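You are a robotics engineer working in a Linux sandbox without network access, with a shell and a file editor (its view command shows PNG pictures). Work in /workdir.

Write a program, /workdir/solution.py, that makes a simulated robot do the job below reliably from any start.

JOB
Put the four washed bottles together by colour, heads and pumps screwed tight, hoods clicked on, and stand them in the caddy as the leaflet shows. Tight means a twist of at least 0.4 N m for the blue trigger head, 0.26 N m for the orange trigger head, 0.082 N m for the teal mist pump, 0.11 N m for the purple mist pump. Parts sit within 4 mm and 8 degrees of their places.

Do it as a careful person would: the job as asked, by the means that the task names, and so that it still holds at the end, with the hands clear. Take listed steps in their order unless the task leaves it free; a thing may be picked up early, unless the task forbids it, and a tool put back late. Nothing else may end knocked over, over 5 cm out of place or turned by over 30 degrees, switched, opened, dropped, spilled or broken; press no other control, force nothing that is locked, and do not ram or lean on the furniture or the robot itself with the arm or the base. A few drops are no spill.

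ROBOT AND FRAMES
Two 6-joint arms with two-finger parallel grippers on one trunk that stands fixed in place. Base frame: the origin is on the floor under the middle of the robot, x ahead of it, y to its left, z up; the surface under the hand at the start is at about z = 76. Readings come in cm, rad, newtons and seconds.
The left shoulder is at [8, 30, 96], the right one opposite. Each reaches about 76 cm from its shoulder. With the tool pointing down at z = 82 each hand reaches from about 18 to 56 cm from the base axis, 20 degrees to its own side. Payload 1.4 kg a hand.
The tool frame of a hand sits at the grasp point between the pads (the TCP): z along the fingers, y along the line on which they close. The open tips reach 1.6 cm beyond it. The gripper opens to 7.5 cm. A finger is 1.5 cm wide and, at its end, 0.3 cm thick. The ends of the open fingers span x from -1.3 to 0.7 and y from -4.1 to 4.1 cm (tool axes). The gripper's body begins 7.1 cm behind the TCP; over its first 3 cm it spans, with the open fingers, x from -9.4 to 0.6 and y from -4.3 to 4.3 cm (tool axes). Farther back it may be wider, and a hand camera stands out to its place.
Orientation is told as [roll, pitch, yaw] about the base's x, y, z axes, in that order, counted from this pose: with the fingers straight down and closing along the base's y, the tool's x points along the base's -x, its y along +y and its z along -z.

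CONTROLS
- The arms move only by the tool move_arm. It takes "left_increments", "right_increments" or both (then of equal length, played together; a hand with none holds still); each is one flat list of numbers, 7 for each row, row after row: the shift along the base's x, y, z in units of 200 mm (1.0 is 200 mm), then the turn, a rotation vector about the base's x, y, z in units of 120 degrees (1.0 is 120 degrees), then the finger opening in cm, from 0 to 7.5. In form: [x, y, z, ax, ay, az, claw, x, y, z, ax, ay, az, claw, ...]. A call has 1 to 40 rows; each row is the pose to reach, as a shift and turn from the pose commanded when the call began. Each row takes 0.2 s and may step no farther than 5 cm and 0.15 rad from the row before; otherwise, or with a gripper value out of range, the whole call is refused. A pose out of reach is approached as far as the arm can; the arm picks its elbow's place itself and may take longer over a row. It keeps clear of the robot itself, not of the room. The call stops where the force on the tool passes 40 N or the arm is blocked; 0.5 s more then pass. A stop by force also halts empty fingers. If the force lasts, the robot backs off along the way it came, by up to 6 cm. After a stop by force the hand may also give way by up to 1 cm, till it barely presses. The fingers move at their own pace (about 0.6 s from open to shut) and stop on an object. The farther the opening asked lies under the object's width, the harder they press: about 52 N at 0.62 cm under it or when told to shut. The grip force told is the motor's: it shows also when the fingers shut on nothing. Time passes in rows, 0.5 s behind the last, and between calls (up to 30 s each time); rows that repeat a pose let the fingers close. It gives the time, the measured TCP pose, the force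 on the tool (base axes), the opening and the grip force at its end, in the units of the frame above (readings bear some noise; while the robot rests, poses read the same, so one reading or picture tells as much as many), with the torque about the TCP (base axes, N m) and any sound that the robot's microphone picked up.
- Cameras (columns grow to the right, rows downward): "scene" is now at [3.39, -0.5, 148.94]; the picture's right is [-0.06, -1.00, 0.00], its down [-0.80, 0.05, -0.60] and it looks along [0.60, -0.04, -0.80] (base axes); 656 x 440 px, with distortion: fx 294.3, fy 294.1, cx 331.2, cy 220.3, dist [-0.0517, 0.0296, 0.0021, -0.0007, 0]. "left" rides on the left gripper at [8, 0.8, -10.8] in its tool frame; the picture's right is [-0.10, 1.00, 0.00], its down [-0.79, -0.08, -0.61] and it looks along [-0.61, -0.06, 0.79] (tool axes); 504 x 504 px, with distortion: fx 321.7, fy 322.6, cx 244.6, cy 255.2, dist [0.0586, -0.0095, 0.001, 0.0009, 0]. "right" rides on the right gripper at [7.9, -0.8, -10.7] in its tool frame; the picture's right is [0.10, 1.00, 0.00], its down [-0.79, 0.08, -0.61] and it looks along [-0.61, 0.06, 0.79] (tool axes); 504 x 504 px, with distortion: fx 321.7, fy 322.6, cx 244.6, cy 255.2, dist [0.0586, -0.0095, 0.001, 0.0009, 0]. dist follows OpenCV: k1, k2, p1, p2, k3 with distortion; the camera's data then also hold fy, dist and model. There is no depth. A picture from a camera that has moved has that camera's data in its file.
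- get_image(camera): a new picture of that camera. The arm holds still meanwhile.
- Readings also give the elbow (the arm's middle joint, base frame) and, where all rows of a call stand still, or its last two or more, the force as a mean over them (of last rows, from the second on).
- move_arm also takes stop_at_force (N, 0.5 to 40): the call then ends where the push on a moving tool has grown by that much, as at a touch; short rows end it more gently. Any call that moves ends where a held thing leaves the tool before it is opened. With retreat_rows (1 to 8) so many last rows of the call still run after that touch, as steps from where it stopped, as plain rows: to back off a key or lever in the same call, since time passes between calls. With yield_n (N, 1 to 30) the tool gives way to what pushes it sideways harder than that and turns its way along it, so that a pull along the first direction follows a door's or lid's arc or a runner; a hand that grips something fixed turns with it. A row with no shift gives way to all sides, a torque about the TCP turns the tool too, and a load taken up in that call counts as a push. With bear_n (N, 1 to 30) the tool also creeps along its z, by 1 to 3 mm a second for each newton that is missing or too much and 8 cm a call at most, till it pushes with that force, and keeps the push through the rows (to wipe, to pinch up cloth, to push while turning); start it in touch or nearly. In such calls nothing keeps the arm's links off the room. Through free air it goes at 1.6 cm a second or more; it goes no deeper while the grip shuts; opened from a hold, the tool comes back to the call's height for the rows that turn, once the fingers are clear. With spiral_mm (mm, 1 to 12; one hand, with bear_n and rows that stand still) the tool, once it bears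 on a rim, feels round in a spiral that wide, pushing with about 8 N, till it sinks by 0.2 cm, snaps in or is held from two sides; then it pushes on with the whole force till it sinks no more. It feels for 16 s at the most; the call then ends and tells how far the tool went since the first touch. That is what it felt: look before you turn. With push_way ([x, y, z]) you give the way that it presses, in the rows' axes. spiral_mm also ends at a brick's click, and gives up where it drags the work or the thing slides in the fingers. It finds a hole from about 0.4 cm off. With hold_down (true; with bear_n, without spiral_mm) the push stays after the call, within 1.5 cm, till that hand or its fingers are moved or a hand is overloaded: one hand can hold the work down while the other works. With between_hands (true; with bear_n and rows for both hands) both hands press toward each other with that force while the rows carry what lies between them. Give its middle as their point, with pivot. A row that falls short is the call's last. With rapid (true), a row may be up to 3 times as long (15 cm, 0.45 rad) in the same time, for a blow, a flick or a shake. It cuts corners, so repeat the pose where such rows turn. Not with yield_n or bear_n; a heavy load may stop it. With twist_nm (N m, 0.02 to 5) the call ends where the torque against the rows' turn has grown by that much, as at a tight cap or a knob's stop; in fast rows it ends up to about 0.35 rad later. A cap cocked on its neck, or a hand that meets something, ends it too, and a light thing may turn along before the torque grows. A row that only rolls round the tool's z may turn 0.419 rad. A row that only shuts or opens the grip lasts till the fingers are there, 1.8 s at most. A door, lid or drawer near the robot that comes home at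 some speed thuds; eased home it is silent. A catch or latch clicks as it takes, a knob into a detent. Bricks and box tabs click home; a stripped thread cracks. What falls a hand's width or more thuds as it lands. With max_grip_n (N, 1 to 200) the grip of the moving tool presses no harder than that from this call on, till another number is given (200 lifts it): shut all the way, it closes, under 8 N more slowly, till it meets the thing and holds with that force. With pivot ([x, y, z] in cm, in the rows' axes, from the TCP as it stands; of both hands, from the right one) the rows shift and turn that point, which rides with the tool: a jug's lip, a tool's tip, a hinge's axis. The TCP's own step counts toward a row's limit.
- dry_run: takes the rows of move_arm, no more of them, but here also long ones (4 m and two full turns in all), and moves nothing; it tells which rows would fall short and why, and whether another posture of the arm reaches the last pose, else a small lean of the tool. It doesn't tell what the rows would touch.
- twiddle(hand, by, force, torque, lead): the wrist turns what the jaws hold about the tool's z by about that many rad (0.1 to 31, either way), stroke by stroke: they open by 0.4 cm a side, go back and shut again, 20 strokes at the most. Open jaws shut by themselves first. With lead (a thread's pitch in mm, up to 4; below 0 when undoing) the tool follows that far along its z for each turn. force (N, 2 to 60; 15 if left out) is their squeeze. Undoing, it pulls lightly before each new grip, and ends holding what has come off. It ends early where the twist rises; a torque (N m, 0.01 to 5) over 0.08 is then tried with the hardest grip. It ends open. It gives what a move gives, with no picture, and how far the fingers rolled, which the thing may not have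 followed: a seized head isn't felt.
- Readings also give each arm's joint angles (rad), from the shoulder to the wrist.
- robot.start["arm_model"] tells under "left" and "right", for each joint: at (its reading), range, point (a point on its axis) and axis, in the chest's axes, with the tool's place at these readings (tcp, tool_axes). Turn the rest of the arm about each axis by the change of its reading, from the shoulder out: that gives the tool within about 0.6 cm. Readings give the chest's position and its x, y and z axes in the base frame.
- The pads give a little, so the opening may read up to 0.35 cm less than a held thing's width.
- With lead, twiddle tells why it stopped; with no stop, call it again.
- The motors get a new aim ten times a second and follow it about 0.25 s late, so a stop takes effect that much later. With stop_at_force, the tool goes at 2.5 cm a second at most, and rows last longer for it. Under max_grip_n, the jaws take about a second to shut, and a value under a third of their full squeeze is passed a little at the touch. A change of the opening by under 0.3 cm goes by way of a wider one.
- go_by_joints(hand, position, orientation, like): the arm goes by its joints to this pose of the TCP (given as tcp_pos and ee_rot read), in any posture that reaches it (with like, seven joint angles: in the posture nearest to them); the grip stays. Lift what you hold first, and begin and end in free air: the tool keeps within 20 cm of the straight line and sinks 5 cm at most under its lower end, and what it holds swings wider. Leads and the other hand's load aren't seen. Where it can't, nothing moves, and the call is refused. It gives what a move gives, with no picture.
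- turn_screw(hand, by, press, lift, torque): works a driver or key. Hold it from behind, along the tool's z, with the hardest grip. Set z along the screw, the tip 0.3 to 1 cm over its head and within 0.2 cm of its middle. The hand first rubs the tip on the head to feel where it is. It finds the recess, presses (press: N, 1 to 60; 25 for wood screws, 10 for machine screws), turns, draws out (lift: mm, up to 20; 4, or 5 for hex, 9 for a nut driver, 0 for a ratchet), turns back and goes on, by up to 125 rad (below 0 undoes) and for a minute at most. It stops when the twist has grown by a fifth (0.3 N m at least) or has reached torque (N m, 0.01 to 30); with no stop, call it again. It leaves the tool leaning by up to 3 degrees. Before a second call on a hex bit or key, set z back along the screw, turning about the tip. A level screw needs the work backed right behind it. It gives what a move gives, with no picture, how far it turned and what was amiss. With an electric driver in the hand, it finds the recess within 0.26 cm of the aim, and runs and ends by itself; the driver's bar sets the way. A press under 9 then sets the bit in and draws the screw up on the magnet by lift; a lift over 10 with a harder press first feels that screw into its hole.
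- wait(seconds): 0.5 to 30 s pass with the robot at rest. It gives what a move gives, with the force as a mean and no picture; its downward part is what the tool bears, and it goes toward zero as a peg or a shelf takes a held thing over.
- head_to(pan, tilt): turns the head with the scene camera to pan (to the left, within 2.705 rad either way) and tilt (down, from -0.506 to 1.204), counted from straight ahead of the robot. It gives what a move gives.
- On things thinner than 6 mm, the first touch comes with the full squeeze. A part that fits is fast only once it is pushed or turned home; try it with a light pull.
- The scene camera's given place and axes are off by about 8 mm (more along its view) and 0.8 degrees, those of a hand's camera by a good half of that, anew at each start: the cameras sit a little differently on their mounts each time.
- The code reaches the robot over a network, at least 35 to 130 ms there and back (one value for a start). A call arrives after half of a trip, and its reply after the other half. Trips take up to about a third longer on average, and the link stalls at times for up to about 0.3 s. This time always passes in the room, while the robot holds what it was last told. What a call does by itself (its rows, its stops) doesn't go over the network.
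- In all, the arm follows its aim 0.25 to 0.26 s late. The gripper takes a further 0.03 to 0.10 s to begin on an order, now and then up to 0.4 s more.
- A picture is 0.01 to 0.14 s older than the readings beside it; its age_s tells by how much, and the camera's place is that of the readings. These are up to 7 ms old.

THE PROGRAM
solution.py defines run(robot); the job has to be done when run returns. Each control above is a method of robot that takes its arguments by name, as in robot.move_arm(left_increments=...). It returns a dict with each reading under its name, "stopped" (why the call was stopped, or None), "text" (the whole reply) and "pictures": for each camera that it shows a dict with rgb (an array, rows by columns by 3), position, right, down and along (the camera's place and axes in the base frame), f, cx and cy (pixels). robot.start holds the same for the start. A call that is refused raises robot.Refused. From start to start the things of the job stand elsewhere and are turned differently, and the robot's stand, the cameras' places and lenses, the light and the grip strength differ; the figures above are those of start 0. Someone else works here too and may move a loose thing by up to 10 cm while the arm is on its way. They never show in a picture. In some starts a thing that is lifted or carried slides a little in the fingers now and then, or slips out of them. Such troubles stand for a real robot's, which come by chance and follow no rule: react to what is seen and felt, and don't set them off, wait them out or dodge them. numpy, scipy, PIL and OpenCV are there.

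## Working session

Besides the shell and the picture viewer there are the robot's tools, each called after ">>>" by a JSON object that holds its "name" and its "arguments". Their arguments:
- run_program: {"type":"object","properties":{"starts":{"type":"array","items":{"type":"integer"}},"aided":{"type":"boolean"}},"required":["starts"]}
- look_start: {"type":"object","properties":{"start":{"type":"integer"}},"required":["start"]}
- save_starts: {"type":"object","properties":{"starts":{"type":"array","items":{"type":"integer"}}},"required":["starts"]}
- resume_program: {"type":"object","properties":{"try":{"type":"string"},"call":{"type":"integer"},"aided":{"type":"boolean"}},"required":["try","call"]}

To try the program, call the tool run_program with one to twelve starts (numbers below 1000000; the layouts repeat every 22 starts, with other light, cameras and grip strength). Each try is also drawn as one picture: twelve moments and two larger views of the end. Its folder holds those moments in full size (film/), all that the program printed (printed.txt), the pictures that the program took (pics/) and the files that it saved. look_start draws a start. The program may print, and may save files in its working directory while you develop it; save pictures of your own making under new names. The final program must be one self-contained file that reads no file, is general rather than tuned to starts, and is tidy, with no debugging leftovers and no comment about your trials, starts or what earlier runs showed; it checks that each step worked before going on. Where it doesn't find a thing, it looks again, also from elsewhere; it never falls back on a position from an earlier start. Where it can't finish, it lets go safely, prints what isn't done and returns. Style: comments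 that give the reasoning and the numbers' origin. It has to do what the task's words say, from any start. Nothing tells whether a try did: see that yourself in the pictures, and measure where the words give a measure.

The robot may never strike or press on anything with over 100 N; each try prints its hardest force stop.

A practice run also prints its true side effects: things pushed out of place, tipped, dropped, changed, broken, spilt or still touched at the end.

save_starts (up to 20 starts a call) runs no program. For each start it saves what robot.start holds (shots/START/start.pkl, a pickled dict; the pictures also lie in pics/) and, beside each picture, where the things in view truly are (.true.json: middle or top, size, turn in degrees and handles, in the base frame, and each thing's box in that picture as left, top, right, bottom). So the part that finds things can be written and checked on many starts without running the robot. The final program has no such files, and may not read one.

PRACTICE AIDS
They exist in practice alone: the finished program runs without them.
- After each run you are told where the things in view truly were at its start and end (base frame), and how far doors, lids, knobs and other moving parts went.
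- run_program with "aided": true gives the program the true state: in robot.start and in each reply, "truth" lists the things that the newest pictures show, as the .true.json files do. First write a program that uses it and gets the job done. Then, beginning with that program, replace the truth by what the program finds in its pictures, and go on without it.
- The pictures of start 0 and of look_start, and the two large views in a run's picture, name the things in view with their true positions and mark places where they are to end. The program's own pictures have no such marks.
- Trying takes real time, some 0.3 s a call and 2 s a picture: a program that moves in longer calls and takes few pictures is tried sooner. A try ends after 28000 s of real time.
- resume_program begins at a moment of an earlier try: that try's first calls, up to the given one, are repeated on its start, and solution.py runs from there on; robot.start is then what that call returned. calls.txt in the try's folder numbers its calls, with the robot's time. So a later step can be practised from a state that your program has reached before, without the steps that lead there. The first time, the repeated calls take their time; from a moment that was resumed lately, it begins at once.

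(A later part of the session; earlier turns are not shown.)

```bash
cd /workdir; cat solution.py; ls dev src runs | head -150; wc -l src/*.py
```

```text
import sys
sys.path.insert(0,'/workdir/dev')
from hooks import *
CAP.update(t=2700,fails=10)
if START==61: cock(dict(teal=6,blue=6))
if START==62: cock(dict(teal=3,purple=4.5,blue=3,orange=4.5))
if START==63: drops(3,0.15)
if START==65: swivels(5)
if START==66: drops(3,0.15)
run=main(lib.run)
dev:
__pycache__
ba.py
brief.py
build.py
col.pkl
dragtest.py
drv.py
e.sh
ed.py
err.pkl
err.py
err2.py
err3.py
err_a.pkl
ex.py
f.sh
fing.py
fing2.py
fs.py
hooks.py
kin.py
kit.py
kit2.py
kit3.py
leaf.py
lg.sh
lib.py
logs.py
m1.py
m2.py
mont.py
parts.py
probe.py
reg0.pkl
reg1.pkl
regall.py
seats.py
sm.sh
stub.py
sv.py
t1.py
t2.py
t3.py
t4.py
t5.py
t6.py
t7.py
t8.py
t9.py
top.py
turns.py
u1.py
u2.py
u3.py
u4.py
u5.py
u6.sh
undefined.py
w1.py
w2.py
w3.py
w4.py
w5.py
w6.py
w7.py
w8.py
w9.py
x1.py

runs:
003_start2
004_start0
005_start0
006_start13
006_start14
006_start3
007_start3
008_start3
009_start12
009_start13
009_start15
009_start2
009_start20
009_start7
010_start15
011_start11
012_start11
013_start15
014_start15
015_start15
016_start15
017_start15
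018_start0
018_start1
018_start14
018_start2
018_start4
018_start9
019_start1
019_start14
019_start2
019_start20
019_start4
019_start9
020_start0
020_start1
020_start2
020_start3
020_start4
020_start5
020_start6
021_start10
021_start12
021_start13
021_start14
021_start7
021_start8
021_start9
022_start11
022_start16
022_start17
022_start18
022_start19
022_start20
022_start21
023_start13
023_start15
023_start20
024_start2
024_start24
024_start26
024_start31
024_start35
024_start42
025_start18
025_start8
026_start22
026_start23
026_start27
026_start28
026_start30
026_start34
027_start45
027_start46
027_start47
027_start48
027_start49
027_start51
028_start57
   263 src/a_geom.py
    58 src/b_arm.py
   155 src/c_models.py
   227 src/d_view.py
    62 src/e_calib.py
   283 src/f_cell.py
   530 src/g_plan.py
   334 src/g_sight.py
   221 src/g_track.py
   211 src/h_hands.py
   426 src/i_shift.py
   284 src/j_screw.py
   174 src/k_job.py
  3228 total
```

```bash
cd /workdir; cat src/k_job.py
```

```text
# ---------------------------------------------------------------------------------------------
# The job
# ---------------------------------------------------------------------------------------------

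def press(cell, arm, bottle, forces):
    """A hood snaps on at 8 to 10 N."""
    for force in forces:
        if not bottle.clicked:
            touch_down(cell, arm, force)


def put_hood(cell, hood, bottle):
    """Sets a hood over its pump and, if it is held from straight above, presses it on."""
    arm, goal = fetch_for(cell, hood, bottle, HOOD_SEAT, 2.5, twisting=4)
    T = bring(cell, arm, goal, 2.5, bottle, exactly=not arm.pick.twists)
    creep(cell, arm, shifted(T, 1.0 * UP))
    cell.settle(arm, shifted(T, 0.8 * UP))
    press(cell, arm, bottle, (6, 12, 16) if arm.pick.twists else (3,))
    if not bottle.clicked and (inv(bottle.pose) @ hood.pose)[2, 3] > HOOD_SEAT + 0.9:
        raise Failed(f'the {hood} does not go over its pump')
    bottle.kinds += ('hood',)
    cell.things.remove(hood)
    arm.held = bottle
    arm.grip = inv(arm.pose) @ bottle.pose
    let_go(cell, arm)


def click_hood(cell, bottle):
    """A hood that is held a little askew does not snap, or pops off again. Let go, it rights itself
    under the fingertips."""
    tools, opening, found = turned(pose((bottle.shape.high[2] + FINGERTIP) * UP) @ TOOL_DOWN), np.full(24, 0.8), []
    for arm in cell.arms.values() if bottle.standing and not cell.holder(bottle) else ():
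        T = bottle.pose @ tools
        leeways, gap = reachable(arm, T, opening, 3), room(arm, T, opening, opening, 0, standing_by(cell, arm, bottle))
        usable = np.flatnonzero((leeways > 0.08) & (gap > 0.3))
        found += [(comfort(arm, T[i], leeways[i], gap[i]), arm, tools[i]) for i in usable]
    if not found:
        return restation(cell, bottle)
    _, arm, tool = max(found, key=lambda f: f[0])
    approach(cell, arm, bottle, lambda: bottle.pose @ tool, opening[0])
    come_in(cell, arm, backed(bottle.pose @ tool, 0.7))
    press(cell, arm, bottle, (6, 12, 16, 20))
    retreat(cell, arm)
    if not bottle.clicked:
        raise Failed(f'the hood of the {bottle} does not click on')


def place_in_caddy(bottle):
    """The leaflet shows both nozzles pointing to the left."""
    return pose([0, HOLES[bottle.colour][0], CADDY_FLOOR]) @ spin(2, np.pi / 2)


def stowed(bottle):
    """The job allows 4 mm and 8 degrees. A hole leaves its bottle only 1 mm of play, so one that
    looks down in it is in its place; the nozzle's turn is seen to about 2 degrees."""
    T = inv(place_in_caddy(bottle)) @ bottle.pose
    return norm(T[:3, 3]) < 0.6 and T[2, 2] > np.cos(5 * DEG) and (bottle.round or T[0, 0] > np.cos(5 * DEG))


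def stow(cell, bottle):
    T, depth = place_in_caddy(bottle), CADDY_TOP - CADDY_FLOOR
    arm, goal = fetch(cell, bottle, Goal(turned(T) if bottle.round else T, depth + 0.6))
    T = bring(cell, arm, goal, depth + 0.6, exactly=True)
    cell.line(arm, shifted(T, 0.3 * UP), stop_at_force=12)
    touch_down(cell, arm, 4)
    if bottle.pose[2, 3] > CADDY_FLOOR + depth / 3:  # caught on the hole's rim
        cell.move(arm, [[0] * 6] * 4, bear_n=10, push_way=[0, 0, -1], spiral_mm=4)
        cell.note('text', 'SPIRAL', bottle.pose[:3, 3])
        touch_down(cell, arm, 4)
    sight(cell, arm, None)
    if bottle.pose[2, 3] > CADDY_FLOOR + depth / 3:
        raise Failed(f'the {bottle} does not go into its hole')
    let_go(cell, arm)
    if not cell.other(arm).parked:
        see_resting(cell, cell.other(arm), bottle, look(cell, cell.other(arm)))
    if not stowed(bottle):
        raise Failed(f'the {bottle} does not stand right in the caddy')


def next_step(cell, colour):
    """What is to be done next for one colour: a description, the function and its things."""
    bottle, closure, hood = (cell.part(colour, kind) for kind in ('body', CLOSURE[colour], 'hood'))
    for thing in filter(None, (bottle, closure, hood)):
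        if thing.missing:
            return f'find the {thing}', give_up, thing
    if closure:
        return f'screw the {closure} on', start_thread if on_neck(closure, bottle) else insert, closure, bottle
    if bottle.crossed:
        return f'undo the crossed thread of the {bottle}', unscrew, bottle
    if not bottle.tight:
        return f'tighten the {colour} {CLOSURE[colour]}', tighten, bottle
    if hood:
        return f'put the {hood} on', put_hood, hood, bottle
    if 'hood' in bottle.kinds and not bottle.clicked:
        return f'click the {colour} hood on', click_hood, bottle
    if cell.holder(bottle) or not stowed(bottle):
        return f'stand the {bottle} in the caddy', stow, bottle


def give_up(_, thing):
    raise Failed(f'the {thing} is nowhere to be seen')


def get_ready(cell):
    """Raises the hands out of the head's view, and finds the furniture and the hand cameras' places."""
    for arm in cell.arms.values():
        cell.line(arm, shifted(arm.pose, max(0, 97.5 - arm.pose[2, 3]) * UP), 1)
        cell.follow(arm, densely([arm.q, PARKED]))
    for pan, tilt in ((None, None), (0, 0.9), (-0.3, 0.9), (0.3, 0.9), (0, 0.65)):
        if pan is not None:
            cell.read(cell.robot.head_to(pan=pan, tilt=tilt))
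        if cell.find_kit():
            break
    else:
        raise Failed('the caddy is nowhere to be seen')
    for arm in cell.arms.values():
        any(cell.find_fingers(arm) for _ in range(3))


def work(cell):
    """Takes the colours in the leaflet's order, pumps before heads. After three failures with one
    it goes on to the others and comes back, since one thing may lie in another's way."""
    failures, in_a_row, checked = dict.fromkeys(CLOSURE, 0), 0, False
    while True:
        left = [colour for colour in CLOSURE if failures[colour] < 12 and next_step(cell, colour)]
        if checked and not left:
            return
        colour = min(left, key=lambda c: failures[c] // 3, default=None)
        try:
            for arm in cell.arms.values():
                retreat(cell, arm) if in_a_row else None
                if arm.snagged:
                    unload(cell, arm)
                if arm.held and (arm.held.colour != colour or in_a_row > 1):
                    set_aside(cell, arm)
            if colour:
                find_missing(cell, colour)
                what, step, *things = next_step(cell, colour) or (None, None)
                cell.note('text', 'STEP', what)
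                step and step(cell, *things)
            else:
                look_over(cell)
            in_a_row, checked = 0, not colour
        except SETBACKS as reason:
            print(f'{reason}; trying again')
            cell.note('failed', reason)
            in_a_row += 1
            for c in [colour] if colour else failures:
                failures[c] += 3 if any(t.colour == c and t.searches for t in cell.things) else 1
            checked = in_a_row > 40


def look_over(cell):
    """A last look at the caddy, with the hands clear afterwards."""
    view = look_at(cell, cell.free_arms(), area((-3, 3), (-13, 13)) + 6 * UP, 30)
    for bottle in cell.things if view else ():
        if not bottle.missing and stowed(bottle):
            level(bottle)
            bottle.missing = not refit(cell, bottle, [view], resting(bottle, 0.15, 3), least=0.55)
    park(cell, *cell.arms.values())


def run(robot):
    cell = Cell(robot)
    try:
        get_ready(cell)
        survey(cell, cell.things, overview(cell))
        work(cell)
    except SETBACKS as reason:
        print(reason)
    undone = [step[0] for step in (next_step(cell, colour) for colour in CLOSURE) if step]
    print('Not done: ' + ', '.join(undone) if undone else 'All four bottles stand finished in the caddy.')
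```

```bash
cd /workdir; cat src/j_screw.py; cat src/h_hands.py
```

```text
# ---------------------------------------------------------------------------------------------
# Screwing. A bottle on the mat just spins along, and beside the upper hand there is no room for
# a second one down there. So one stroke on the mat starts the thread, and the rest is done in
# the air, with the other hand round the bottle.
# ---------------------------------------------------------------------------------------------

TIGHT = {'blue': 0.4, 'orange': 0.26, 'teal': 0.082, 'purple': 0.11}  # N m, from the job
AIR_STROKE = 2.4
# A pump takes 450 degrees to its seat and a head 530, at most one stroke of that on the mat. A
# crossed thread jams after half a turn in all, so a stop before this many rad in the air is one.
CROSSED = 3.5


def on_neck(closure, bottle):
    """Whether a collar rests on a bottle's neck or on its lip, with the tube inside."""
    T = inv(bottle.pose) @ closure.pose
    return bottle.standing and norm(T[:2, 3]) < 0.8 and -0.8 < T[2, 3] - LOOSE[closure.kinds[0]] < 1.2 and T[2, 2] > 0.93


def seated(closure, bottle):
    """A collar that is caught on the lip stands 0.75 to 0.85 cm higher than one that is over the neck."""
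    return (inv(bottle.pose) @ closure.pose)[2, 3] < LOOSE[closure.kinds[0]] + 0.42


def seat(cell, arm, bottle):
    """Lowers a held collar over the neck, in which the tube already is. It has some 1.5 mm of play;
    if it lands on the lip, it hops round in a ring. Sliding would only rock the light bottle."""
    closure = arm.held
    for hop in np.vstack([0 * UP, ring(0.2, 0, sides=3), -ring(0.2, 0, sides=3), ring(0.38, 0, sides=8)]):
        upright = swing(closure.pose[:3, 2], bottle.pose[:3, 2]) @ closure.pose[:3, :3]
        T = pose(at(bottle.pose, LOOSE[closure.kinds[0]] * UP) + hop, upright) @ inv(arm.grip)
        cell.settle(arm, shifted(T, 1.15 * UP), 0.08, arm.grip[:3, 3])
        creep(cell, arm, shifted(T, 0.3 * UP))
        touch_down(cell, arm, 4)
        cell.note('text', 'SEAT', hop, (inv(bottle.pose) @ closure.pose)[:3, 3])
        if seated(closure, bottle):
            return
        cell.line(arm, shifted(arm.pose, 0.5 * UP))
    raise Failed(f'the {closure} does not go over its neck')


def insert(cell, closure, bottle):
    """Feeds a pump's or head's tube into the neck till the collar rests on it, and starts the thread."""
    kind, (_, neck, lip) = closure.kinds[0], BODIES[bottle.colour]
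    drop = lip + 0.6 + TUBE[kind] - LOOSE[kind]  # the tube's tip 0.6 over the lip
    arm, goal = fetch_for(cell, closure, bottle, LOOSE[kind], drop, twisting=2)
    if prod(cell, arm):
        return
    goal = inv(bottle.pose) @ goal
    bring(cell, arm, bottle.pose @ goal, drop, bottle, exactly=True)
    for height in (drop - 2.5, 1.4):
        creep(cell, arm, shifted(bottle.pose @ goal @ inv(arm.grip), height * UP))
        sight(cell, arm, bottle)
        axis = inv(bottle.pose) @ closure.pose
        if norm(at(axis, (lip - axis[2, 3]) * UP)[:2]) > neck:
            raise Failed(f'the tube of the {closure} missed the neck')
    seat(cell, arm, bottle)
    start_thread(cell, closure, bottle)


def turn(cell, arm, by, speed=1.0, **options):
    """Turns what is held clockwise about its own axis."""
    angles = np.linspace(0, by, int(abs(by) / 0.05) + 2)[1:]
    return cell.follow(arm, arm.posture(arm.held.pose @ spin(2, -angles) @ inv(arm.grip)), speed, **options)


def rolled(arm, since):
    return norm(rotvec(arm.pose[:3, :3] @ since[:3, :3].T))


def turning_room(arm, thing, tool, obstacles):
    """How far back and how far on an arm can turn a standing thing with that grasp."""
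    found = []
    for way in (-1, 1):
        q = arm.posture(thing.pose @ spin(2, -way * np.arange(1, 44) * 0.1) @ tool)
        free = (leeway(q) > 0.1) & (clearance(arm, q, 3.0, obstacles) > 0.4)
        found.append(0.1 * np.argmin(np.r_[free, False]))
    return found


def twisting_pick(cell, thing, bottle):
    """A grasp from straight above that can turn a pump or head through the longest stroke, or None."""
    # The collar sinks as it is screwed on, so the fingertips keep that much farther off the shoulder.
    others = cell.scenery(thing, bottle)
    obstacles, found = others + [(bottle.shape, shifted(bottle.pose, 0.6 * UP))] * (thing is not bottle), []
    for arm in cell.free_arms():
        grasps = Grasps(thing.shape, thing.pose, 3000, Goal(thing.pose, 3, from_above=True))
        grasps.keep(grasps.twists)
        for pick in find_picks(arm, thing.shape, thing.pose, 3, obstacles, grasps)[:12]:
            back, on = turning_room(arm, thing, pick.tool, others)
            found.append((pick.merit + 3 * min(back + on, MAT_STROKE) + 0.3 * on, pick))
    return max(found, key=lambda f: f[0], default=(0, None))[1]


def mat_stroke(cell, arm, bottle, way, force):
    """Turns a held pump or head on (way 1) or off (-1) while it presses its bottle on the mat. A short
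    lift then shows whether the bottle hangs from it; if so, the two are one thing from here on."""
    closure, kind = arm.held, arm.held.kinds[0]
    back, on = turning_room(arm, closure, inv(arm.grip), cell.scenery(closure, bottle))[::way]
    back, arm.refuge = min(back, max(MAT_STROKE - on, 0)), None  # from here on the bottle may hang from it
    # A collar that starts askew may cross the thread, so it is set upright once the wrist has turned.
    upright = pose(closure.pose[:3, 3], swing(closure.pose[:3, 2], UP) @ closure.pose[:3, :3]) @ spin(2, way * back)
    turn(cell, arm, -way * back)
    see_held(cell, arm, look(cell, arm))
    cell.settle(arm, upright @ inv(arm.grip), 0.12, arm.grip[:3, 3])
    touch_down(cell, arm, 5)
    turn(cell, arm, way * min(back + on, MAT_STROKE), bear_n=force, push_way=[0, 0, -1])
    down, standing = arm.pose, closure.pose @ pose(-LOOSE[kind] * UP)
    creep(cell, arm, shifted(down, 3 * UP))
    view, supports = cell.hand_view(arm), []
    see_held(cell, arm, view)
    for bottle.pose in (closure.pose @ pose(-STARTED[kind] * UP), standing):
        level(bottle)
        cover = without_spin(bottle, spread(0.15, 0.7))
        supports.append(Fit([view], [(bottle.shape, bottle.pose)], bottle.middle, cover, in_the_way(cell, bottle), 3).support)
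    cell.note('text', 'hanging, standing', supports)
    if supports[0] < max(supports[1], 0.7):
        arm.refuge = shifted(down, (TUBE[kind] + 1.5) * UP)
        see_resting(cell, arm, bottle, view)
        return False
    bottle.kinds += (kind,)
    cell.things.remove(closure)
    arm.held, arm.grip = bottle, arm.grip @ pose(-STARTED[kind] * UP)
    arm.locate()
    return True


def start_thread(cell, closure, bottle):
    """Turns a pump or head that sits on its neck till the bottle hangs from it."""
    arm, depth, obstacles = cell.holder(closure), TUBE[closure.kinds[0]] + 1, cell.scenery(closure, bottle)
    if arm and not (arm.pick.twists and sum(turning_room(arm, closure, inv(arm.grip), obstacles)) > 2.8):
        if not seated(closure, bottle):
            seat(cell, arm, bottle)
        return let_go(cell, arm)
    if not arm:
        pick = twisting_pick(cell, closure, bottle)
        if not pick:  # the bottle has to move first, and for that the closure comes off again
            pick = find_transfer(cell, closure, depth, stopovers(cell, closure))
            if not pick:
                raise Failed(f'no hand reaches the {closure}')
            bottle.stationed = False
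            return take(cell, closure, pick)
        grasp(cell, closure, pick)
        arm = pick.arm
    if arm.refuge is None:
        arm.refuge = shifted(arm.pose, (depth + 0.5) * UP)
    park(cell, cell.other(arm))
    see_held(cell, arm, look(cell, arm))
    bottle.crossed, bottle.turned = False, 0.0
    for force in (10, 14, 18):
        if not seated(closure, bottle):
            seat(cell, arm, bottle)
        if mat_stroke(cell, arm, bottle, 1, force):
            return
    raise Failed(f'the thread of the {closure} does not take')


def unscrew(cell, bottle):
    """Undoes a crossed thread and starts it anew."""
    pick = twisting_pick(cell, bottle, bottle) if bottle.standing and not cell.holder(bottle) else None
    if not pick:
        return restation(cell, bottle)
    grasp(cell, bottle, pick)
    arm, closure = pick.arm, Thing(bottle.colour, bottle.kinds[1])
    cell.things.append(closure)
    bottle.kinds, bottle.stationed, closure.missing = bottle.kinds[:1], True, False
    arm.held, arm.grip = closure, arm.grip @ pose(STARTED[closure.kinds[0]] * UP)
    arm.locate()
    if mat_stroke(cell, arm, bottle, -1, 16):
        raise Failed(f'the {closure} does not come off')
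    start_thread(cell, closure, bottle)


def find_meeting(cell, arm):
    """A pose in the air for the held bottle, at the start of a stroke, and a Pick for the other
    hand, such that both hands have room all through the stroke. That hand comes a little from
    below, which it can when the bottle's bottom is swung toward it and away from the robot."""
    other, shape, count = cell.other(arm), arm.held.shape, 20000
    places = RNG.uniform([28, -15, 84], [50, 15, 98], (count, 3))
    tilts = RNG.normal([-30 * SIDE[arm.hand], -15, 0], [12, 10, 0], (count, 3)) * DEG
    T = unrolled(arm, arm.base @ pose(places, rot(tilts)), arm.grip)
    sweep = spin(2, np.linspace(AIR_STROKE, -AIR_STROKE, 7) / 2) @ inv(arm.grip)
    ease = leeway(arm.posture(T[:, None] @ sweep[::2])).min(1)
    T, ease = T[np.argsort(-ease)[:count // 2]], -np.sort(-ease)[:count // 2]
    grasps = Grasps(shape, pose(99 * UP), 30000, handles=['body'])
    height, lean = grasps.tool[:, 2, 3], np.arccos(-grasps.tool[:, 2, 2])
    grasps.keep((height > 2.2) & (height < (3.3 if shape.round else 4.5)) & (lean > (95 if shape.round else 80) * DEG)
                & (grasps.merit > grasps.merit.max() - 0.2))
    i, k = RNG.integers(len(T), size=60000), RNG.integers(len(grasps.tool), size=60000)
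    tools = T[i] @ grasps.tool[k]
    ease = np.minimum(ease[i], np.minimum(*(leeway(other.posture(backed(tools, back))) for back in (0, 7))))
    obstacles, best = cell.scenery(), (0.8, None)
    merits = 2 * np.minimum(ease, 0.35) + T[i, 2, 2] - 0.02 * peril(at(T[i], shape.centre))
    for j in np.argsort(-merits - RNG.uniform(0, 0.1, len(i)))[:300]:
        holding = other.posture(np.array([backed(tools[j], back) for back in (0, 3.5, 7)]))
        turning = arm.posture(T[i[j]] @ sweep)
        gap = min(clearance(other, holding, FULL_OPEN, obstacles + arm.shapes(turning[0])).min(),
                  clearance(arm, turning, arm.opening, obstacles + other.shapes(holding[0], FULL_OPEN)).min(),
                  gaps(carry(T[i[j]], shape.skin(0.7)), obstacles, 2).min())
        best = (gap, j) if ease[j] > 0.1 and gap > best[0] else best
        if best[0] > 1.7:
            break
    if best[1] is None:
        raise Failed('no room for both hands at the bottle')
    pick = Pick(other, grasps, k[best[1]], 0, 0)
    pick.tool, pick.opening = spin(2, -AIR_STROKE / 2) @ pick.tool, FULL_OPEN
    return T[i[best[1]]] @ spin(2, AIR_STROKE / 2), pick


def tighten(cell, bottle):
    """Screws a started pump or head home while the other hand holds the bottle."""
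    arm = cell.holder(bottle)
    if not (arm and arm.pick.twists):
        pick = twisting_pick(cell, bottle, bottle) if bottle.standing and not arm else None
        if not pick:
            return restation(cell, bottle)
        take(cell, bottle, pick)
        arm = pick.arm
    other = cell.other(arm)
    start, pick = find_meeting(cell, arm)
    park(cell, other)
    cell.jaws(other, FULL_OPEN)
    travel(cell, arm, arm.posture(start @ inv(arm.grip)))
    see_held(cell, arm, cell.hand_view(arm))
    travel(cell, other, other.posture(backed(bottle.pose @ pick.tool, 6.5)))
    start, view = arm.pose, cell.hand_view(other)
    doubt = spread(0.2, 1) + other.doubt(other.q, bottle.middle) + arm.doubt(arm.q, bottle.middle)
    if not refit(cell, bottle, [view], 2 * doubt, 4):
        raise Failed(f'the {other.hand} hand does not see the {bottle}')
    other.pick, other.refuge = pick, other.pose
    come_in(cell, other, bottle.pose @ pick.tool)
    screw_home(cell, arm, start, pick.width)
    if bottle.turned > CROSSED:
        bottle.tight = True
        arm.grip = arm.grip @ pose((STARTED[bottle.kinds[1]] - SEAT[bottle.kinds[1]]) * UP)
    else:
        print(f'the thread of the {bottle} is crossed')
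        ease_off(cell, arm, start)
        bottle.crossed = True
    retreat(cell, other)
    park(cell, other)


def screw_home(cell, arm, start, width):
    """The twist rises over the thread's last 30 degrees and then meets a hard stop. It is read to
    some 0.1 N m, so the aim lies well above what the job asks. The holding hand grips only so hard
    that it slips at a little more (at 0.47 times force times width), which spares the thread."""
    other = cell.other(arm)
    aim = 1.5 * TIGHT[arm.held.colour] + 0.2
    for _ in range(8):
        cell.jaws(other, 0, (aim + 0.25) / (0.47 * width / 100))
        if abs(other.opening - width + 0.1) > 0.4:
            raise Failed(f'the {other.hand} hand missed the {arm.held}')
        done, careful, reached = 0.0, 0, 0
        while done < AIR_STROKE - 0.1:
            before = arm.pose
            if careful:
                stopped = turn(cell, arm, 0.05)
            else:
                stopped = turn(cell, arm, AIR_STROKE - done, 0.7, twist_nm=0.22)
            done += max(rolled(arm, before), 0.04)
            arm.held.turned += rolled(arm, before)
            twist = (arm.torque - other.torque) @ arm.held.pose[:3, 2] / 2
            cell.note('text', f'twist {twist:.2f} done {done:.2f}')
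            careful = 3 if stopped or twist > 0.2 else max(careful - 1, 0)
            reached = reached + 1 if twist > aim else 0
            if reached == 2:
                return
        cell.jaws(other, FULL_OPEN)
        turn(cell, arm, -rolled(arm, start))
        cell.settle(arm, start, 0.15, at(arm.grip, 3 * UP))
    raise Failed(f'the {arm.held} does not come tight')


def ease_off(cell, arm, start):
    """Frees a jammed thread, but no farther than to where the bottle hung from it before."""
    other, by = cell.other(arm), min(arm.held.turned, 1.2)
    if rolled(arm, start) < by - 0.3:
        cell.jaws(other, FULL_OPEN)
        turn(cell, arm, by - rolled(arm, start))
    cell.jaws(other, 0)
    turn(cell, arm, -by, 0.5)


# ---------------------------------------------------------------------------------------------
# Taking a thing and setting it down. A picture before each touch and after each grasp puts the
# thing's pose right as that hand sees it, so that what is left of the arm's error cancels.
# ---------------------------------------------------------------------------------------------

def creep(cell, arm, T, force=20, partly=False):
    """A straight move among things. Joint friction alone reads as up to 15 N."""
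    stopped = cell.line(arm, T, partly=partly, stop_at_force=force)
    if stopped:
        raise Failed(f'the {arm.hand} hand met something: {stopped}')


def touch_down(cell, arm, force):
    """Sinks till the hand presses down with that force."""
    cell.move(arm, [[0] * 6] * 4, bear_n=force, push_way=[0, 0, -1])


def approach(cell, arm, thing, where, opening):
    """Brings the hand to BACK short of the pose that where() gives. It looks from farther off
    first, in case someone has moved the thing to where the hand is going."""
    park(cell, cell.other(arm))
    hovers = arm.posture(np.array([shifted(backed(where(), back), rise * UP)
                                   for back, rise in ((10, 4), (12, 1), (7, 5), (9, 0), (4, 4), (BACK, 0))]))
    gap = [clearance(arm, hovers, jaws, surroundings(cell, arm), arm.load) for jaws in (opening, arm.opening)]
    if np.min(gap, 0).max() < 0.8 and not arm.held:
        cell.jaws(arm, opening)
        gap.pop()
    travel(cell, arm, hovers[np.argmax(np.where(leeway(hovers) > 0.04, np.min(gap, 0).clip(max=0.8), -9))])
    if not arm.held:
        cell.jaws(arm, opening)
    see_resting(cell, arm, thing, look(cell, arm))
    travel(cell, arm, arm.posture(backed(where(), BACK)))
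    arm.refuge, view = arm.pose, look(cell, arm)
    see_resting(cell, arm, thing, view)
    if arm.held:
        see_held(cell, arm, view)


def come_in(cell, arm, T):
    """The joints' friction is the same all along a straight way, so the hand settles on the way in."""
    cell.line(arm, backed(T, BACK - 1))
    cell.line(arm, backed(T, 2.4))
    cell.settle(arm, backed(T, 2.4))
    creep(cell, arm, T)
    cell.settle(arm, T, 0.12)


def grasp(cell, thing, pick):
    arm = pick.arm
    cell.note('pick', thing, pick)
    approach(cell, arm, thing, lambda: thing.pose @ pick.tool, pick.opening)
    T = thing.pose @ pick.tool
    if room(arm, T[None], np.array([pick.opening]), np.array([pick.width]), 0, cell.scenery(thing))[0] < 0:
        raise Failed(f'the {thing} lies otherwise than it seemed')
    arm.pick = pick
    come_in(cell, arm, T)
    # Shutting centres the thing between the pads.
    grip = inv(arm.pose) @ thing.pose
    cell.jaws(arm, 0)
    thing.stationed = False
    if not max(SHUT, pick.width - 0.45) < arm.opening < pick.width + 0.25:
        thing.missing = True
        raise Failed(f'the fingers missed the {thing}')
    arm.held, arm.grip, arm.refuge = thing, pose((grip - inv(pick.tool))[:3, 3] * [1, 0, 1]) @ inv(pick.tool), None
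    arm.locate()


def take(cell, thing, pick):
    grasp(cell, thing, pick)
    creep(cell, pick.arm, shifted(pick.arm.pose, pick.lift * UP), 25, partly=pick.lift <= 3)
    see_held(cell, pick.arm, look(cell, pick.arm))


def let_go(cell, arm):
    thing, arm.held = arm.held, None
    arm.refuge = backed(arm.pose, BACK)
    cell.jaws(arm, arm.pick.opening)
    arm.pick = None
    cell.line(arm, backed(arm.pose, BACK), partly=True)
    see_resting(cell, arm, thing, look(cell, arm))


def bring(cell, arm, goal, drop, base=None, exactly=False):
    """Takes what is held to drop over the goal, which may be a place on another thing, the base.
    Returns the tool's pose for the goal itself."""
    goal, thing = inv(base.pose) @ goal if base else goal, arm.held
    foot = thing.shape.low[2] * UP  # the point that goes in first

    def place():
        return (base.pose if base else HOME) @ goal
    park(cell, cell.other(arm))
    travel(cell, arm, arm.posture(shifted(place() @ inv(arm.grip), (drop + 0.8) * UP)))
    arm.refuge = arm.pose
    for _ in range(3):
        if exactly:
            seen = sight(cell, arm, base, place() @ inv(arm.grip))
        else:
            view = look(cell, arm)
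            seen = see_held(cell, arm, view) or not base
            if base:
                see_resting(cell, arm, base, view)
        if not seen:
            raise Failed(f'the {thing} does not show in the fingers')
        error = at(place(), foot) - at(thing.pose, foot)
        cell.settle(arm, shifted(place() @ inv(arm.grip), drop * UP), 0.08 if exactly else 0.12, at(arm.grip, foot))
        if norm(error[:2]) < 1 and angle(place()[:3, 2], thing.pose[:3, 2]) < 3 * DEG:
            break
    return place() @ inv(arm.grip)


def put_down(cell, arm, goal):
    T = bring(cell, arm, goal, 3)
    creep(cell, arm, shifted(T, 0.6 * UP))
    cell.settle(arm, shifted(T, 0.5 * UP), 0.15)
    creep(cell, arm, shifted(T, 0.1 * UP))
    touch_down(cell, arm, 3)
    let_go(cell, arm)


def unload(cell, arm):
    """Lets go of something that is held in an unknown way, low over a clear part of the mat."""
    x, y, around, tilt = RNG.uniform([-11, -30, 0, 0], [9, 32, 2 * np.pi, 0.6], (1500, 4)).T
    T = pose(np.c_[x, y, 0 * x + MAT_TOP + 3.5]) @ spin(2, around) @ spin(1, tilt) @ TOOL_DOWN
    free = gaps(T[:, :3, 3], cell.scenery(), 10, False)
    T = T[np.argmax(free + 30 * np.minimum(reachable(arm, T, np.zeros(len(T)), 14), 0.15))]
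    park(cell, cell.other(arm))
    cell.line(arm, shifted(arm.pose, 6 * UP), partly=True, stop_at_force=12)
    travel(cell, arm, arm.posture(shifted(T, 14 * UP)))
    cell.line(arm, T, stop_at_force=8)
    if arm.held:
        arm.held.missing = True
    arm.held, arm.pick, arm.snagged = None, None, False
    cell.jaws(arm, 4)
    cell.line(arm, shifted(T, 14 * UP), stop_at_force=20)


def set_aside(cell, arm, goal=None):
    """Sets down what is held: where it serves the goal, else where it rests well, else anyhow."""
    def choices():
        onward = stopovers(cell, arm.held, goal)
        yield onward
        yield stopovers(cell, arm.held, onward if goal else None)
        yield stopovers(cell, arm.held)
        T, _ = on_mat(cell, arm.held, 4000, RNG.uniform([40, -180], [140, 180], (500, 2)))
        yield Goal(T, 3, -12 * abs(T[:, 2, 2]), stopover=True)
    place = next((p for p in (find_place(cell, arm, c) for c in choices()) if p is not None), None)
    if place is None:
        return unload(cell, arm)
    put_down(cell, arm, place)


def advance(cell, thing, goal):
    """The Pick that takes a thing right to the goal. If there is none yet, it moves the thing on by
    one stage and returns None."""
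    if cell.holder(thing):
        return set_aside(cell, cell.holder(thing), goal)
    inspect(cell, thing)
    pick, direct = find_route(cell, thing, goal)
    if direct:
        return pick
    if not pick:
        return work_free(cell, thing)
    take(cell, thing, pick)
    put_down(cell, pick.arm, pick.goal)


def fetch(cell, thing, goal):
    """Gets a thing into a hand that can set it at the goal. Returns that arm and the pose to use."""
    for _ in range(16):
        arm = cell.holder(thing)
        place = find_place(cell, arm, goal) if arm else None
        if place is not None:
            return arm, place
        pick = advance(cell, thing, goal)
        if pick:
            take(cell, thing, pick)
    raise Failed(f'no grasp takes the {thing} where it has to go')


def stand(cell, bottle, station):
    put_down(cell, *fetch(cell, bottle, Goal(turned(station), 3)))
    bottle.stationed = True


def restation(cell, bottle):
    """Stands a bottle that cannot be worked on where it is at the best station elsewhere."""
    poses, _, stays = stations(cell, bottle)
    stand(cell, bottle, poses[min(stays, len(poses) - 1)])


def fetch_for(cell, part, bottle, height, drop, **needs):
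    """Like fetch, for a part that goes on a bottle at that height. The bottle is first stood at
    the station that serves this best."""
    def over(poses, merits, count):
        return Goal(turned(poses @ pose(height * UP), count), drop, np.repeat(merits, count), **needs)
    for _ in range(20):
        poses, merits, stays = stations(cell, bottle)
        arm = cell.holder(part)
        place = find_place(cell, arm, over(poses[:1], 0, 48)) if arm and stays else None
        if place is not None:
            return arm, place
        if cell.holder(bottle) or (arm and not stays):
            stand(cell, bottle, poses[np.argmax(merits - 0.08 * norm(poses[:, :3, 3] - part.middle, axis=1))])
            continue
        pick = advance(cell, part, over(poses, merits, 24))
        if pick:
            best = norm(poses[:, :2, 3] - pick.goal[:2, 3], axis=1).argmin()
            take(cell, part, pick) if stays and best == 0 else stand(cell, bottle, poses[best])
    raise Failed(f'no grasp takes the {part} to its bottle')
```

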